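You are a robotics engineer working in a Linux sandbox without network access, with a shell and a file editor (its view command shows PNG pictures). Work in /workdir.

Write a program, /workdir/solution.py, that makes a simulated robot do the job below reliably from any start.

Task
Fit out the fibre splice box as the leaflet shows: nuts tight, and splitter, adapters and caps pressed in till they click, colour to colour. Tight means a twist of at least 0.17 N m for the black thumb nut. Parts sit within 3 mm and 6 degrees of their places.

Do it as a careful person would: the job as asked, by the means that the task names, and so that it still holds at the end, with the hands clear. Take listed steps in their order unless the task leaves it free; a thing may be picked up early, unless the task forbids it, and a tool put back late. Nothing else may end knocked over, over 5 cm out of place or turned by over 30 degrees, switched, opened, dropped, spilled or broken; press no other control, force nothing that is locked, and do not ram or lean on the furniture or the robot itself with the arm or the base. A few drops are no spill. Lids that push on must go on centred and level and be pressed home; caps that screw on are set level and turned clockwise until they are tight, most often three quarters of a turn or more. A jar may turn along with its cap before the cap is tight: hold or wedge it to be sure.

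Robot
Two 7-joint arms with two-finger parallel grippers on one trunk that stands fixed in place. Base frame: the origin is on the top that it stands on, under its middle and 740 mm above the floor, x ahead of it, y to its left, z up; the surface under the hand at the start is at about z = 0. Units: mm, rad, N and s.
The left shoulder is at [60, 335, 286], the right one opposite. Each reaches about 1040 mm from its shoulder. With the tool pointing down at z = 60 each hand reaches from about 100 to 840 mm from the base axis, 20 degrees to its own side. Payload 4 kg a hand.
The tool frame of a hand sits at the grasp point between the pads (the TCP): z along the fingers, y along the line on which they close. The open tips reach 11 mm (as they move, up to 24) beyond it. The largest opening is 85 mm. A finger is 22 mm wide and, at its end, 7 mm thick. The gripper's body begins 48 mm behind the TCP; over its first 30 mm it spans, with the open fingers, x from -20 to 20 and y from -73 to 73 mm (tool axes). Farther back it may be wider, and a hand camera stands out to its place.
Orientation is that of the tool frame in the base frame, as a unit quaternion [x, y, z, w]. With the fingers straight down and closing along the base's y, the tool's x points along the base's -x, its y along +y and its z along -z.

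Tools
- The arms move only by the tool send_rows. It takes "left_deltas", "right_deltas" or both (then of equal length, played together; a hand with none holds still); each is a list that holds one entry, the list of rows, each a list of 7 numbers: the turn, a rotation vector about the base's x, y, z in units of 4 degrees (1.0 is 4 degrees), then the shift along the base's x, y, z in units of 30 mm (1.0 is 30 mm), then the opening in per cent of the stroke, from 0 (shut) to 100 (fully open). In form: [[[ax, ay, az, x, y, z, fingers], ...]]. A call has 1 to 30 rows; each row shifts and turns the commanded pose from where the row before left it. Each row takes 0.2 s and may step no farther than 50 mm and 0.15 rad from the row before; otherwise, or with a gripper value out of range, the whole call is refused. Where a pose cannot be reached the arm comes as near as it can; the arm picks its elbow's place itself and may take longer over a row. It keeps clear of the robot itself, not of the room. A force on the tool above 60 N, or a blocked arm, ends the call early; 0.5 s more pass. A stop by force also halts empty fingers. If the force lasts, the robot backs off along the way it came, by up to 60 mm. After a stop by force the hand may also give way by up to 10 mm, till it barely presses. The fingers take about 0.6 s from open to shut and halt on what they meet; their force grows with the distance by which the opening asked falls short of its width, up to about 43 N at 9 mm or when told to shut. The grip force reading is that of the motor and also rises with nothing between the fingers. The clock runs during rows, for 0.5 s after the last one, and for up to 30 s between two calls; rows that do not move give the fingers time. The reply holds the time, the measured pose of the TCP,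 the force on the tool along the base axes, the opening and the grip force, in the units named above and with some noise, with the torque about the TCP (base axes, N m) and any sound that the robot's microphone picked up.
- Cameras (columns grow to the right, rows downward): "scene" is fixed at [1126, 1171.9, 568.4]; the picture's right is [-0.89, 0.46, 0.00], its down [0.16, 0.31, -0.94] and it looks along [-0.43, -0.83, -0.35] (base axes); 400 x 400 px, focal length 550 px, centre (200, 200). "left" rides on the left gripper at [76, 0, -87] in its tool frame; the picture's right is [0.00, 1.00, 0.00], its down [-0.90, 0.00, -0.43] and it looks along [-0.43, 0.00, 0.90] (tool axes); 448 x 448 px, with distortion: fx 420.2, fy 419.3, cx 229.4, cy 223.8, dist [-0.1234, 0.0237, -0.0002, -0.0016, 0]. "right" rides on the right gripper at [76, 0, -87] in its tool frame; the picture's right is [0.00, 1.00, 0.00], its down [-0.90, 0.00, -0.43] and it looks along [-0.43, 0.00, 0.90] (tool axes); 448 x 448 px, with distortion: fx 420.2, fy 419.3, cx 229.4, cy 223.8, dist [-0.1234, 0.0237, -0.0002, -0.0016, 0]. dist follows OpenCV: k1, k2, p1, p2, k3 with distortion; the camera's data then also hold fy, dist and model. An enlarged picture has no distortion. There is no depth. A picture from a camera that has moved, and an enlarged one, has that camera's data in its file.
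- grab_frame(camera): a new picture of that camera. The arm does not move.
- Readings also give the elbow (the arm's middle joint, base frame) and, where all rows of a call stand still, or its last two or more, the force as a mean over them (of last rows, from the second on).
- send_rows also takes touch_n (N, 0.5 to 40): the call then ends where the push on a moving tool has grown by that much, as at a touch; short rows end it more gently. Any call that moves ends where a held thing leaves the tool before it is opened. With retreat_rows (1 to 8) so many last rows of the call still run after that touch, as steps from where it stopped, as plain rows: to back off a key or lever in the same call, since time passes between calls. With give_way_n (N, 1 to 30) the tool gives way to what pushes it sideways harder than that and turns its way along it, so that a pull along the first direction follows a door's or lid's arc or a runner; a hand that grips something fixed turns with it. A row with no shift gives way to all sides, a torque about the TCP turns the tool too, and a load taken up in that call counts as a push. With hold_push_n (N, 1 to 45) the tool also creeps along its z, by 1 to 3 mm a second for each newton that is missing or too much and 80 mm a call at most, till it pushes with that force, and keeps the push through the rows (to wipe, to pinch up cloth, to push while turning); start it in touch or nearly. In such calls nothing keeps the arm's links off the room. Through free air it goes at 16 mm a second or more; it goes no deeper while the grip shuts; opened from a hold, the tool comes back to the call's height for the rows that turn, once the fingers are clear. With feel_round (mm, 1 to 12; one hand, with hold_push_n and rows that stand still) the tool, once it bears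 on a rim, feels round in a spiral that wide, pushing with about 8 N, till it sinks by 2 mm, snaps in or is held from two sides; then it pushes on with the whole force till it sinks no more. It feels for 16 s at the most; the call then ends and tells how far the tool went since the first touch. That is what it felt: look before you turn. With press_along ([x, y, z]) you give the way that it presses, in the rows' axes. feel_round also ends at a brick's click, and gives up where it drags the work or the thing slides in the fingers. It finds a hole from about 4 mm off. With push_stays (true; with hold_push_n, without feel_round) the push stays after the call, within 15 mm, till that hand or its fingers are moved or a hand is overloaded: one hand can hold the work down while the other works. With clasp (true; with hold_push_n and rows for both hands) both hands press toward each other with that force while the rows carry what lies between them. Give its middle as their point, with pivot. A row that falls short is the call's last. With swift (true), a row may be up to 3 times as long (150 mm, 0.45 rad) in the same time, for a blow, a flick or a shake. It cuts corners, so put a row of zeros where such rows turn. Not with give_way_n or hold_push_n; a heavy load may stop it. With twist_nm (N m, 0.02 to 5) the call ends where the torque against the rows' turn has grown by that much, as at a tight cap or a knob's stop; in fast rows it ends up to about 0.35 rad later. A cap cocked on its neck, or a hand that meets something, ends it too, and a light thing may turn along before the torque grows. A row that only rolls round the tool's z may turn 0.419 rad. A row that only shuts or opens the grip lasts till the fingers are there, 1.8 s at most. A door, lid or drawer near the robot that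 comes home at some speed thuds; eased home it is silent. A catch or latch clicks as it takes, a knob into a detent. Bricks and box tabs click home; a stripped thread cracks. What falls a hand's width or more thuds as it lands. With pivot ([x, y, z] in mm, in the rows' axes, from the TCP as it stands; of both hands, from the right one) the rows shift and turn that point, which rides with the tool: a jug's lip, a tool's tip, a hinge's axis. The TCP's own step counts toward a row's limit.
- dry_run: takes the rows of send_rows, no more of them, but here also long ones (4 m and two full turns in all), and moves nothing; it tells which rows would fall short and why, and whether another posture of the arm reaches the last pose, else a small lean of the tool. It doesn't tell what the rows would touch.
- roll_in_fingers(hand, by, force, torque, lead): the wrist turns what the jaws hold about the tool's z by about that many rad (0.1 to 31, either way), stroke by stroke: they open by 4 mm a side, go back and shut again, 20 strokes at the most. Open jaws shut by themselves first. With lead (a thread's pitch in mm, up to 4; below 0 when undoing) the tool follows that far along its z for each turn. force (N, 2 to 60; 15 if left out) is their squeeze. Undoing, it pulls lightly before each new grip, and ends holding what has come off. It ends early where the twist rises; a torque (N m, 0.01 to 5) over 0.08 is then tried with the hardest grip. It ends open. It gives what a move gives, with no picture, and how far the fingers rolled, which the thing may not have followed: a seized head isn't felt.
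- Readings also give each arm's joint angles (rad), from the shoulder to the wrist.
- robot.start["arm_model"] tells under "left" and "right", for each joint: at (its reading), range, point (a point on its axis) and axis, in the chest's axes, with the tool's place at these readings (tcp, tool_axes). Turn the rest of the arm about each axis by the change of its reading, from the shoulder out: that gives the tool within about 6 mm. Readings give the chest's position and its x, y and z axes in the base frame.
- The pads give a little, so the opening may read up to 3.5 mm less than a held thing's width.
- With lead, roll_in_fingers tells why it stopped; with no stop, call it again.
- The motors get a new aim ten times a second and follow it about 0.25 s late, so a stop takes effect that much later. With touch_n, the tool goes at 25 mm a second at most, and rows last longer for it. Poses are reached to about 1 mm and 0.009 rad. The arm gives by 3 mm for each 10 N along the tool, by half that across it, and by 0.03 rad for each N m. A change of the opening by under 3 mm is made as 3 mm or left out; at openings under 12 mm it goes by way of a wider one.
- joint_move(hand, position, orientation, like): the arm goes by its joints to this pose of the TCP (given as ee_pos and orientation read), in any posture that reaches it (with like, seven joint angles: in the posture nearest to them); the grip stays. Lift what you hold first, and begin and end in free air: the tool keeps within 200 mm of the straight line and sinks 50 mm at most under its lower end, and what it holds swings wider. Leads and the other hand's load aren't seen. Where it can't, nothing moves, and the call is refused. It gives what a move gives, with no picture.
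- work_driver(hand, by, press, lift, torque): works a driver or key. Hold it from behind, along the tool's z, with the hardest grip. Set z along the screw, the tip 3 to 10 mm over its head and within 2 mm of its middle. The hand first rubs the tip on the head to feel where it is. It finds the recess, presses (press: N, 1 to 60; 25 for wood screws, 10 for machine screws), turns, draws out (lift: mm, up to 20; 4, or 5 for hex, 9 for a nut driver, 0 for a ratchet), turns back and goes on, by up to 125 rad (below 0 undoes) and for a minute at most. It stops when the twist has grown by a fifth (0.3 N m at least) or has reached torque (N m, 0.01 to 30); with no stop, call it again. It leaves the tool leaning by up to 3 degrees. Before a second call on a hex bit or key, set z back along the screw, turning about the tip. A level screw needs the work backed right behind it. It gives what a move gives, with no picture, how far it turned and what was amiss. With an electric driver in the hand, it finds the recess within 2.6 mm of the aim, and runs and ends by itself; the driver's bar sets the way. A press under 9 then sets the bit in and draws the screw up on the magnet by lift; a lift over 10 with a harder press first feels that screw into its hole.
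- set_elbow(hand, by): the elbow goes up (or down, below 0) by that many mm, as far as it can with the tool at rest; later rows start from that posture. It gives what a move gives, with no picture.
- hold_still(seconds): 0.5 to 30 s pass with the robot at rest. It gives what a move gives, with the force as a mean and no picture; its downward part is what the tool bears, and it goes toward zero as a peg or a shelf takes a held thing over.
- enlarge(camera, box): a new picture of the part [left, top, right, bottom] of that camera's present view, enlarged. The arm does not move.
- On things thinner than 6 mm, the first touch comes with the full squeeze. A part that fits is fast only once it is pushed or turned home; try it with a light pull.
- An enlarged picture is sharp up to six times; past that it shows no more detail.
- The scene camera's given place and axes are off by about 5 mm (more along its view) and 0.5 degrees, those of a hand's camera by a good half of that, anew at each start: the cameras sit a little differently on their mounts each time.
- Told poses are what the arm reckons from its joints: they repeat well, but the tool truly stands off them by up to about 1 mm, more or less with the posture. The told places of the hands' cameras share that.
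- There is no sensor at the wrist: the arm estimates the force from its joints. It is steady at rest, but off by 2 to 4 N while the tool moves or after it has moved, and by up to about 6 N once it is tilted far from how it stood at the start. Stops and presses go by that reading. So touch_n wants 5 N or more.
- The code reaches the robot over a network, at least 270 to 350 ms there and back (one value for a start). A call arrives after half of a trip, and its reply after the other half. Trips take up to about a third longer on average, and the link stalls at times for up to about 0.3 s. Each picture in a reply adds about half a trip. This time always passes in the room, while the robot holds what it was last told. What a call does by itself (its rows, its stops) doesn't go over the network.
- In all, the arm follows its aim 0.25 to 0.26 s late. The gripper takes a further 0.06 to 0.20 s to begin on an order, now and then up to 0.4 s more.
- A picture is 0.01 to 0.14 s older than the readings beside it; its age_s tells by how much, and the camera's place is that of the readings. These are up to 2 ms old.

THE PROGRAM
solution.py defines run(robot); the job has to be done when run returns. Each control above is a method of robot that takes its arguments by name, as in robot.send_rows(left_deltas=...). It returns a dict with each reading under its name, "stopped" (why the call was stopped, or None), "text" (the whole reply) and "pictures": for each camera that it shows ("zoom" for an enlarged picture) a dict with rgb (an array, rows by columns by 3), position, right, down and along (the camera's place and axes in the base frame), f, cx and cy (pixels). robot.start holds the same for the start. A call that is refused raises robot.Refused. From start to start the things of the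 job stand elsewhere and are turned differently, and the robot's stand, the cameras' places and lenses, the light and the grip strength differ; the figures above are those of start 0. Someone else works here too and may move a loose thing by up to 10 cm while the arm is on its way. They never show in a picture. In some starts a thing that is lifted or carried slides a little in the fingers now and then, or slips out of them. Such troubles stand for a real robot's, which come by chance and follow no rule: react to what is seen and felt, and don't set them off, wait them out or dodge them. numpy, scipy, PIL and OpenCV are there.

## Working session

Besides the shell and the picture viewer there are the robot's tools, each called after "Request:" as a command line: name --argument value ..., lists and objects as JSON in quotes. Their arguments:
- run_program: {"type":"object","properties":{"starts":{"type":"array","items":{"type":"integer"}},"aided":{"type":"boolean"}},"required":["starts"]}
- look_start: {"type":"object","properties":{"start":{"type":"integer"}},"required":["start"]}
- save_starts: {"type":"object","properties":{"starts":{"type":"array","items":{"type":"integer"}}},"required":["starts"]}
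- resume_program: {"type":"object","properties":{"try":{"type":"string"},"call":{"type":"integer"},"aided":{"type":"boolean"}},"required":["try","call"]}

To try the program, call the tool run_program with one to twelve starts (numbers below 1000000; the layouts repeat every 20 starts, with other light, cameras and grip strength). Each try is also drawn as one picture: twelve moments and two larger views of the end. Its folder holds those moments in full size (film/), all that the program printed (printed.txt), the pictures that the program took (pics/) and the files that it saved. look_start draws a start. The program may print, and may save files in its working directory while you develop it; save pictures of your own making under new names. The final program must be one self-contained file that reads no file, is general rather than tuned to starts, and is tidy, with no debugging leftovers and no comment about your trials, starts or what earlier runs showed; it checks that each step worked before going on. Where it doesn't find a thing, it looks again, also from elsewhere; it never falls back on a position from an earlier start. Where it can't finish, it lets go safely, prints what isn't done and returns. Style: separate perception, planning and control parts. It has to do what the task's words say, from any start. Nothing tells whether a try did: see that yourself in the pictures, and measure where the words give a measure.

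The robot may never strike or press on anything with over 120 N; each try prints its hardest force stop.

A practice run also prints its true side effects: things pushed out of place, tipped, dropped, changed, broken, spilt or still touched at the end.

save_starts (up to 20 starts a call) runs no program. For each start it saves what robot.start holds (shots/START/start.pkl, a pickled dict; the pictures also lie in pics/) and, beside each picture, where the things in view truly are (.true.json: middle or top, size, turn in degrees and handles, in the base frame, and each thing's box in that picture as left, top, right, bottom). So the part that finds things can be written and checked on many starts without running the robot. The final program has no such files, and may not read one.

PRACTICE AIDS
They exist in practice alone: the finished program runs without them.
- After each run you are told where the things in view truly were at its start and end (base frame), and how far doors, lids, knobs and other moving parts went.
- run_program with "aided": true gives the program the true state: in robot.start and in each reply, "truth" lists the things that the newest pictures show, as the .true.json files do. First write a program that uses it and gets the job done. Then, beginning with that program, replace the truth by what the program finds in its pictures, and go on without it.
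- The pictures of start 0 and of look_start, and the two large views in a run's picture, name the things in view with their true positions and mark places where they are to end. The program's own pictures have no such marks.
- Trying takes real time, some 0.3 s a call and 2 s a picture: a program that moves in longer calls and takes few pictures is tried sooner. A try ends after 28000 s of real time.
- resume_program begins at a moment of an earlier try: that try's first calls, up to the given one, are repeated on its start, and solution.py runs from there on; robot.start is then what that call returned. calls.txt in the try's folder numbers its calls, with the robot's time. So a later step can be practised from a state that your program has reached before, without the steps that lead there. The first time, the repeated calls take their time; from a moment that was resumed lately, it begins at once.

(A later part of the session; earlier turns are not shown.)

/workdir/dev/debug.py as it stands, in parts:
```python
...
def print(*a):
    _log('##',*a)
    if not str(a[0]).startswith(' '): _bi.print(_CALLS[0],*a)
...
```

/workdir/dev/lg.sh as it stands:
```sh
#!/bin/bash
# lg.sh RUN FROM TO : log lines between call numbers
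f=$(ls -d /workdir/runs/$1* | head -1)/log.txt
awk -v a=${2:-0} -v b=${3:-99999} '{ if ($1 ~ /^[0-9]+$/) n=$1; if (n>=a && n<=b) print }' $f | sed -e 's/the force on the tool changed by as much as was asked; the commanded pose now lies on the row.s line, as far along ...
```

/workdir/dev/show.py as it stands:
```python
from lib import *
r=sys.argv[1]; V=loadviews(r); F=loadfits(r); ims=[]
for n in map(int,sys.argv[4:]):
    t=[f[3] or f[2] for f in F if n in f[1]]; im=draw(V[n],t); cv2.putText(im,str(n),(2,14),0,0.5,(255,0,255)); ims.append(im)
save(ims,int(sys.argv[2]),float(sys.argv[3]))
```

View /workdir/pics/z.png

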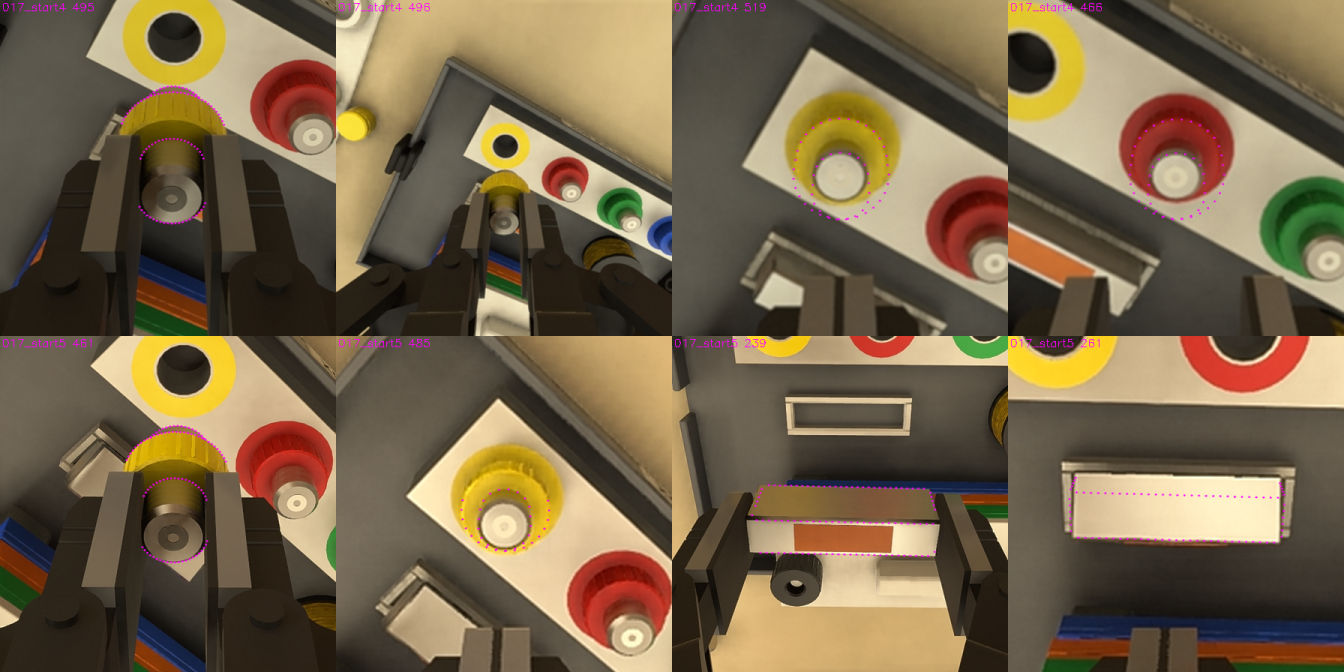

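```bash
cd /workdir
python3 - <<'E'
import re,glob
for f in sorted(glob.glob('runs/017*/log.txt')):
    L=open(f).read().split('\n'); o=[]
    for i,l in enumerate(L):
        if 'fit fit_held ' in l:
            s=float(l.split('support')[1]); alt=[(float(x.split('support')[1]),x) for x in L[i+1:i+5] if 'fit_held*' in x]; h=[x for x in L[i+1:i+7] if x.startswith('   held')][0]
            b=max(alt)
            if b[0]>s+0.08 or s<0.6: o.append(f"  {s:.2f} {b[0]:.2f} {h.strip()} | loose {' '.join(b[1].split()[3:-2])}")
    print(f,sum('fit fit_held ' in l for l in L)); print('\n'.join(o[:12]))
E
```

```text
runs/017_start2/log.txt 1

runs/017_start3/log.txt 3

runs/017_start4/log.txt 49
  0.75 0.86 held 264 [-0.4 -0.8  0.1] [-0.2  0.4 -0. ] | loose [1.3 2.1 1.6] [-0.2 -1.1 1.2]
  0.80 0.91 held 455 [-1.   0.4  0.1] [0.  0.3 1.5] | loose [1.6 1. 3.6] [-2. 2.9 -0. ]
runs/017_start5/log.txt 49
  0.62 0.93 held 228 [ 4.2 -0.3 -0.1] [-0.1  2.4 -1. ] | loose [ 0.2 0.1 -0.1] [-0.1 1. -1.6]
  0.77 0.93 held 239 [-3.7 -0.1  5.4] [0.1 3.4 1.5] | loose [-3.5 -1.1 -5.6] [-0. -2.1 0. ]
  0.50 0.62 held 276 [0.1 0.5 0.1] [ 0.1 -0.3 -2.4] | loose [-2.6 0. -3.1] [ 0.1 -6.5 -0.2]
  0.78 0.89 held 381 [-0.   0.7  0.2] [-0.   0.2 -0. ] | loose [2.9 1.7 5.5] [-1.7 2.9 0. ]
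  0.84 0.95 held 388 [-0.1 -0.1  0. ] [ 0.1 -0.   1.5] | loose [2.9 1.7 5.6] [-1.6 2.8 -0. ]
  0.80 0.92 held 425 [-0.1 -0.2  0.3] [ 0.   0.7 -0.1] | loose [ 2.9 -1.6 5.5] [1.6 2.8 0.1]
runs/017_start6/log.txt 3
  0.71 0.81 held 75 [-0.2  0.1  0.1] [-0.  -0.2  0. ] | loose [-0.1 -0.6 -0.6] [-1.8 0.5 -0.1]
runs/017_start7/log.txt 17
  0.81 0.91 held 372 [ 0.2  0.3 -0. ] [ 0.   0.4 -1.5] | loose [ 2.8 -2. 5.8] [2. 2.8 0.1]
```

```bash
cd /workdir; python3 - <<'E'
import re,glob
for f in sorted(glob.glob('runs/017*/log.txt')):
    for l in open(f):
        if l.startswith('   held') and 'None' not in l:
            x=[float(v) for v in re.findall(r'-?\d+\.\d*',l)]
            if max(map(abs,x[:3]))>1.5 or abs(x[4])>1.5: print(f[5:15],l.strip())
        elif l.startswith('   held'): print(f[5:15],l.strip())
E
dev/lg.sh 017_start5 215 238 | grep -v "err\|fit_held\*" | cut -c1-120; cd dev; python3 show.py 017_start5 4 0.7 216 219 228 229 239 276 | tail -1
```

```text
017_start5 held 228 [ 4.2 -0.3 -0.1] [-0.1  2.4 -1. ]
017_start5 held 239 [-3.7 -0.1  5.4] [0.1 3.4 1.5]
017_start7 held 252 [-1.3 -0.7  0.3] [ 0.1 -2.2 -0.2]
215 718s l 8  [380.7, 99.3, 111.7] F [-0.5, 2.3, 1.6] gap 85.2 0.0
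217 720s l 4  [314.5, 77.9, 111.5] F [0.1, 1.5, 1.6] gap 85.2 0.0
   recognise [216, 218] splitter [347.9  88.4   7. ] splitter (346.2,92.6,7.0 y106.9 z[-0.96 -0.29 -0.  ])
219 723s l 4  [346.2, 91.8, 76.6] F [0.5, 2.1, 1.9] gap 33.5 0.1
220 724s l 2  [346.3, 92.4, 55.0] F [0.6, 0.8, 2.7] gap 33.5 0.0
221 727s l 8 {'touch_n': 8} [346.4, 92.7, 27.3] F [0.0, 0.6, 2.3] gap 33.5 0.0
222 728s l 1  [346.5, 92.8, 27.5] F [0.3, 0.7, 2.6] gap 20.1 38.6
223 729s l 4  [346.1, 92.4, 82.6] F [-0.1, 1.6, 0.9] gap 20.1 38.9
225 735s l 22  [549.7, 415.1, 124.0] F [0.9, 0.4, 1.6] gap 20.1 39.2
227 742s r 27  [549.9, 337.8, 171.9] F [-0.8, 2.4, 0.2] gap 84.9 0.1
     fit fit_held 228 [-0.2  0.1 -0. ] [-0.  -0.2 -0.3] support 0.62 
   held 228 [ 4.2 -0.3 -0.1] [-0.1  2.4 -1. ]
     fit hand_over 229 [ 0.   0.  -0.2] [-0.5  0.1 -0.5] support 0.62 like 0.26
230 745s r 3  [553.2, 367.6, 141.7] F [0.5, 1.9, 0.2] gap 70.1 0.0
231 747s r 8 {'touch_n': 8} [554.0, 387.5, 121.0] F [-2.0, 0.5, 1.2] gap 70.1 0.0
232 749s r 1  [553.7, 387.3, 121.4] F [-1.9, 0.2, 1.1] gap 60.5 38.5
233 751s l 1  [550.6, 414.7, 124.1] F [2.1, -0.3, 0.7] gap 33.5 0.1
234 752s l 5  [550.0, 471.4, 180.8] F [2.2, 0.0, -0.9] gap 33.5 0.1
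236 757s l 16  [470.3, 479.7, 319.7] F [1.1, 0.3, 1.9] gap 33.5 0.0
238 762s r 19  [516.6, 98.3, 124.7] F [-0.2, 1.3, -1.5] gap 60.5 38.8
     fit fit_held 239 [-0.1  0.7  0.2] [ 0.1 -1.4  0.3] support 0.77 
   held 239 [-3.7 -0.1  5.4] [0.1 3.4 1.5]
     fit measure_box 240 [-0.3  0.2  0.1] [ 0.  -0.  -0.4] support 0.95 Traceback (most recent call last):
  File "/workdir/dev/show.py", line 4, in <module>
    t=[f[3] or f[2] for f in F if n in f[1]]; im=draw(V[n],t); cv2.putText(im,str(n),(2,14),0,0.5,(255,0,255)); ims.append(im)
                                                      ~^^^
KeyError: 219
```

```bash
cd /workdir && wc -l src/*.py dev/* && cat src/00_head.py src/10_shapes.py
```

```text
    86 src/00_head.py
   209 src/10_shapes.py
   499 src/20_perception.py
   341 src/30_planning.py
   525 src/40_control.py
    12 dev/a.py
     4 dev/build.sh
     0 dev/cal0.pkl
    32 dev/cal1.pkl
    37 dev/col.py
    66 dev/debug.py
     4 dev/lg.sh
    42 dev/lib.py
    49 dev/m1.py
    34 dev/m2.py
    54 dev/m3.py
    27 dev/m4.py
    85 dev/meas.py
    38 dev/mini.py
    14 dev/mont.py
     5 dev/show.py
     5 dev/sv.py
    13 dev/t1.py
    31 dev/t2.py
    22 dev/t3.py
    82 dev/tmp_motion.py
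    13 dev/x_pos.py
     8 dev/x_sub.py
  2337 total
"""Fits out the fibre splice box as its leaflet shows, with two arms and their hand cameras.

The file has five parts: geometry, shapes, perception, planning and control. `run` is at its end.
Lengths are in mm, and poses are 4 x 4 matrices in the base frame unless a name says otherwise.
"""
import heapq
import itertools
import math
from dataclasses import dataclass, field, replace
from functools import cached_property, lru_cache

import cv2
import numpy as np
from scipy.optimize import least_squares
from scipy.spatial import ConvexHull, cKDTree
from scipy.spatial.transform import Rotation

HANDS = ("left", "right")


# ======================================================================================
# Geometry
# ======================================================================================

def frame(rotation=None, origin=(0, 0, 0)):
    pose = np.eye(4)
    if rotation is not None:
        pose[:3, :3] = rotation
    pose[:3, 3] = origin
    return pose


def shift(x, y, z):
    return frame(origin=(x, y, z))


def turn(axis, degrees):
    return frame(Rotation.from_euler(axis, degrees, degrees=True).as_matrix())


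def twist(vector):
    """The pose for a shift (first three numbers) and a rotation vector (last three)."""
    return frame(cv2.Rodrigues(np.array(vector[3:], float))[0], vector[:3])


def untwist(pose):
    return np.r_[pose[:3, 3], Rotation.from_matrix(pose[:3, :3]).as_rotvec()]


def inverse(pose):
    return frame(pose[:3, :3].T, -pose[:3, :3].T @ pose[:3, 3])


def apply(pose, points):
    return np.asarray(points, float) @ pose[:3, :3].T + pose[:3, 3]


def unit(vectors):
    return vectors / np.maximum(np.linalg.norm(vectors, axis=-1, keepdims=True), 1e-9)


def heading(vector):
    return math.degrees(math.atan2(vector[1], vector[0]))


def angle_between(a, b):
    return math.degrees(math.acos(np.clip(np.dot(unit(np.asarray(a, float)), unit(np.asarray(b, float))), -1, 1)))


def distance(a, b):
    return float(np.linalg.norm(a[:3, 3] - b[:3, 3]))


def raised(pose, height):
    return shift(0, 0, height) @ pose


def at_height(pose, height):
    return raised(pose, height - pose[2, 3])


def fingers_down(x, y, z, yaw):
    """The tool pose with the fingers straight down and the camera looking towards `yaw`."""
    return shift(x, y, z) @ turn("z", yaw) @ turn("y", 180)



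# ======================================================================================
# Shapes: the box, its parts, the fixtures on the table and the gripper
# ======================================================================================

@dataclass(eq=False)
class Solid:
    """A convex piece of a shape."""
    colour: str
    corners: np.ndarray

    @cached_property
    def planes(self):
        return np.unique(ConvexHull(self.corners).equations.round(4), axis=0)

    @cached_property
    def bounds(self):
        return self.corners.min(axis=0), self.corners.max(axis=0)

    def depth(self, points):
        """About how far the points lie outside the piece; below zero they lie inside."""
        return (points @ self.planes[:, :3].T + self.planes[:, 3]).max(axis=1)

    def hides(self, eye, points):
        """Which of the points the piece covers when they are seen from `eye`."""
        normals, offsets = self.planes[:, :3], self.planes[:, 3] + 0.15
        slope = (points - eye) @ normals.T
        slope[np.abs(slope) < 1e-9] = 1e-9
        crossing = -(normals @ eye + offsets) / slope
        enter = np.where(slope < 0, crossing, 0).max(axis=1)
        leave = np.where(slope > 0, crossing, 1).min(axis=1)
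        return enter < leave


@dataclass(eq=False)
class Mark:
    """A line on a face. `contrast` is 1 where its inner side is the brighter, -1 where the darker, else 0."""
    points: np.ndarray
    tangents: np.ndarray
    contrast: int = 0


@dataclass(eq=False)
class Shape:
    name: str
    solids: list
    marks: list = field(default_factory=list)
    traced: bool = True     # whether the outlines of the solids show as edges in a picture
    rests: tuple = ()       # the turns in which it can lie on the table, the usual one first
    round: bool = False     # whether it looks the same however it is turned about its z

    @property
    def kind(self):
        return self.name.split()[-1]

    @cached_property
    def corners(self):
        return np.vstack([solid.corners for solid in self.solids])

    @cached_property
    def radius(self):
        return float(np.linalg.norm(self.corners, axis=1).max())

    @cached_property
    def skin(self):
        """Points that cover the surface."""
        step, found = np.clip(self.radius / 30, 3, 8), [self.corners]
        for solid in self.solids:
            axes = [np.linspace(a + 0.1, b - 0.1, int((b - a) / step) + 2) for a, b in zip(*solid.bounds)]
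            grid = np.stack(np.meshgrid(*axes), axis=-1).reshape(-1, 3)
            depth = solid.depth(grid)
            found.append(grid[(depth < 0) & (depth > -0.7 * step)])
        return np.vstack(found)


@dataclass(eq=False)
class Thing:
    """A shape at a pose."""
    shape: Shape
    pose: np.ndarray

    def at(self, pose):
        return Thing(self.shape, pose)


def circle(radius, x, y, z, contrast=0, count=32):
    angle = np.arange(count) * 2 * math.pi / count
    cos, sin = np.cos(angle), np.sin(angle)
    return Mark(np.c_[x + radius * cos, y + radius * sin, np.full(count, z)], np.c_[-sin, cos, 0 * cos], contrast)


def rectangle(half_x, half_y, x, y, z, contrast=0, step=5):
    corners = np.array([(x + a * half_x, y + b * half_y, z) for a, b in ((-1, -1), (1, -1), (1, 1), (-1, 1))])
    points, tangents = [], []
    for start, end in zip(corners, np.roll(corners, -1, axis=0)):
        count = max(3, int(np.linalg.norm(end - start) / step))
        points.append(np.linspace(start, end, count + 2)[1:-1])
        tangents.append(np.tile(unit(end - start), (count, 1)))
    return Mark(np.vstack(points), np.vstack(tangents), contrast)


def cuboid(half_x, half_y, half_z):
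    """The long and the short edges of a block about the origin."""
    faces = [rectangle(half_x, half_y, 0, 0, z, step=2) for z in (-half_z, half_z)]
    heights = np.linspace(-half_z, half_z, 9)[1:-1]
    posts = np.array(list(itertools.product(span(half_x), span(half_y), heights)))
    return [*faces, Mark(posts, np.tile((0.0, 0.0, 1.0), (len(posts), 1)))]


def cylinder(colour, radius, low, high, bevel=0.5, at=(0, 0)):
    rims = ((radius - bevel, low), (radius, low + bevel), (radius, high - bevel), (radius - bevel, high))
    return Solid(colour, np.vstack([circle(r, *at, z).points for r, z in rims]))


def block(colour, xs, ys, zs, bevel=0.0):
    corners = np.array(list(itertools.product(xs, ys, zs)), float)
    if not bevel:
        return Solid(colour, corners)
    inward = np.sign(corners.mean(axis=0) - corners) * bevel
    return Solid(colour, np.vstack([corners + inward * (1 - axis) for axis in np.eye(3)]))


def span(half, middle=0.0):
    return middle - half, middle + half


UPRIGHT, UPSIDE_DOWN, ON_SIDE, ON_END = np.eye(4), turn("x", 180), turn("x", 90), turn("y", 90)

# Places in the box, whose origin is the middle of its underside and whose x runs along its length.
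PORTS = {"blue": (-72, -64), "green": (-24, -64), "red": (24, -64), "yellow": (72, -64)}
FLOOR = 6
PANEL_TOP = 26
STUDS = ((-64, 52), (64, 52))
STUD_TOP = 69
STACK = (0, 52)
PEG = (-60, -12)
CRADLE = (40, -12)
NOTCHES = ((-128, -20), (128, -20))
HOLES = [circle(4.8, x, 0, 2, count=20) for x, _ in STUDS]


def box_shape():
    solids = [block("grey", span(130), span(95), (0, FLOOR)), block("white", span(94), (-84, -44), (4, PANEL_TOP)),
              block("white", span(34.2, CRADLE[0]), span(11.2, CRADLE[1]), (4, 11)), cylinder("metal", 5, 4, 24, 1.5, PEG)]
    marks = [rectangle(130, 95, 0, 0, 18.8, -1, 8), rectangle(94, 20, 0, -64, PANEL_TOP, 1, 8),
             rectangle(34.15, 11.11, *CRADLE, 11, 1), rectangle(30.28, 7.27, *CRADLE, 11, -1), circle(3.54, *PEG, 24, 1, 12)]
    for side, stud, notch in zip((-1, 1), STUDS, NOTCHES):
        solids += [block("grey", span(130), span(2, 93 * side), (0, 20), 1.2),
                   block("grey", span(2, notch[0]), (-95, notch[1] - 8), (0, 20), 1.2),
                   block("grey", span(2, notch[0]), (notch[1] + 8, 95), (0, 20), 1.2),
                   block("metal", span(9, stud[0]), span(24, stud[1]), (4, 20)), cylinder("metal", 4, 20, STUD_TOP, 1, stud)]
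        marks += [circle(3.03, *stud, STUD_TOP, 1, 12), rectangle(8.64, 23.62, *stud, 20, 1, 7)]
    for port in PORTS.values():
        marks += [circle(16.42, *port, PANEL_TOP), circle(8.43, *port, PANEL_TOP, -1, 16)]
    return Shape("box", solids, marks, traced=False)


def cassette_shape(colour):
    solids = [block(colour, span(75), span(28), (-6, 2))]
    solids += [block(colour, span(75), span(2, y), (-6, 6), 0.5) for y in (-26, 26)]
    loops = [circle(radius, x, 0, 2, contrast) for x in span(37.25) for radius, contrast in ((18.1, 1), (16.8, -1))]
    return Shape(f"{colour} cassette", solids, HOLES + loops, rests=(UPRIGHT, UPSIDE_DOWN))


def adapter_shape(colour):
    solids = [cylinder(colour, 12.28, -6, 6, 1), cylinder("metal", 8, -18, -5, 1.5), cylinder("metal", 7, 5, 17, 1)]
    return Shape(f"{colour} adapter", solids, rests=(ON_SIDE, UPRIGHT, UPSIDE_DOWN), round=True)


def cap_shape(colour):
    return Shape(f"{colour} cap", [cylinder(colour, 10.5, -8.5, 8.5, 0.7)], rests=(UPRIGHT, ON_SIDE), round=True)


BOX = box_shape()
CASSETTES = {colour: cassette_shape(colour) for colour in ("blue", "orange", "green")}
ADAPTERS = {colour: adapter_shape(colour) for colour in PORTS}
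CAPS = {colour: cap_shape(colour) for colour in PORTS}
COVER = Shape("cover", [block("white", span(75), span(28), (-2, 2)), block("white", span(25), span(6), (2, 16), 1)], HOLES, rests=(UPRIGHT,))
NUT = Shape("thumb nut", [cylinder("black", 12, -7, 7, 0.6)], [circle(11.4, 0, 0, 7)], rests=(UPRIGHT, ON_SIDE), round=True)
DRUM = Shape("drum", [cylinder("black", 22, 10, 13, 0.3), cylinder("black", 22, -13, -10, 0.3), cylinder("winding", 20, -10, 10)],
             [circle(5.4, 0, 0, 13, count=20)], rests=(UPRIGHT, ON_SIDE), round=True)
SPLITTER = Shape("splitter", [block("metal", span(30), span(7), span(10), 0.7), block("orange", span(17), span(5.2), (9.8, 10.1))],
                 cuboid(29.8, 6.8, 9.8), traced=False, rests=(ON_SIDE, UPRIGHT, UPSIDE_DOWN))
LABEL = np.array([(x, y, 10.1) for x in range(-15, 16) for y in range(-4, 5)])     # points on the splitter's label
GROMMET = Shape("grommet", [block("black", span(2.5, x), span(12), span(13), 1.2) for x in (-5, 5)]
                + [block("black", span(4), span(7.4), (-13, 11), 1)], rests=(UPRIGHT, ON_END, ON_SIDE))
RACK = Shape("rack", [block("white", span(110), span(17), (0, 4))]
             + [cylinder("white", 13, 4, 16, at=(x, 0)) for x in (-90, -30, 30, 90)]
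             + [block("metal", span(7.5, x), span(7.5), (0, 6)) for x in (-117.5, 117.5)])
BOARD = Shape("leaflet", [Solid("white", np.array([(x, y, z) for x, z in ((0, 0), (-152, 275), (-200, 0)) for y in span(210)]))])


def finger_reach(gap):
    """How far the finger tips reach beyond the TCP at this opening."""
    return 11 + math.sqrt(56.8 ** 2 - (gap / 2 - 5.4) ** 2) - 43.2


@lru_cache(maxsize=None)
def gripper_shape(gap):
    """The hand in the tool frame at a whole number of mm of opening, with its camera and wrist."""
    tip, half = finger_reach(gap), gap / 2
    solids = [block("black", span(20), span(max(60, half + 31)), (-78, -47)), cylinder("black", 39, -130, -78),
              cylinder("grey", 50, -330, -130), block("black", (-57, -30), span(25), (-124, -74)),
              block("black", (61, 102), span(15), (-122, -76)), block("black", (30, 82), span(47), (-166, -122))]
    for side in (-1, 1):
        for width, thickness, low, high in ((11, 8, tip - 8, tip), (11, 14, tip - 38, tip - 7), (20, 31, -50, tip - 37)):
            solids.append(block("black", span(width), (side * half, side * (half + thickness)), (low, high)))
    return Shape("gripper", solids)
```

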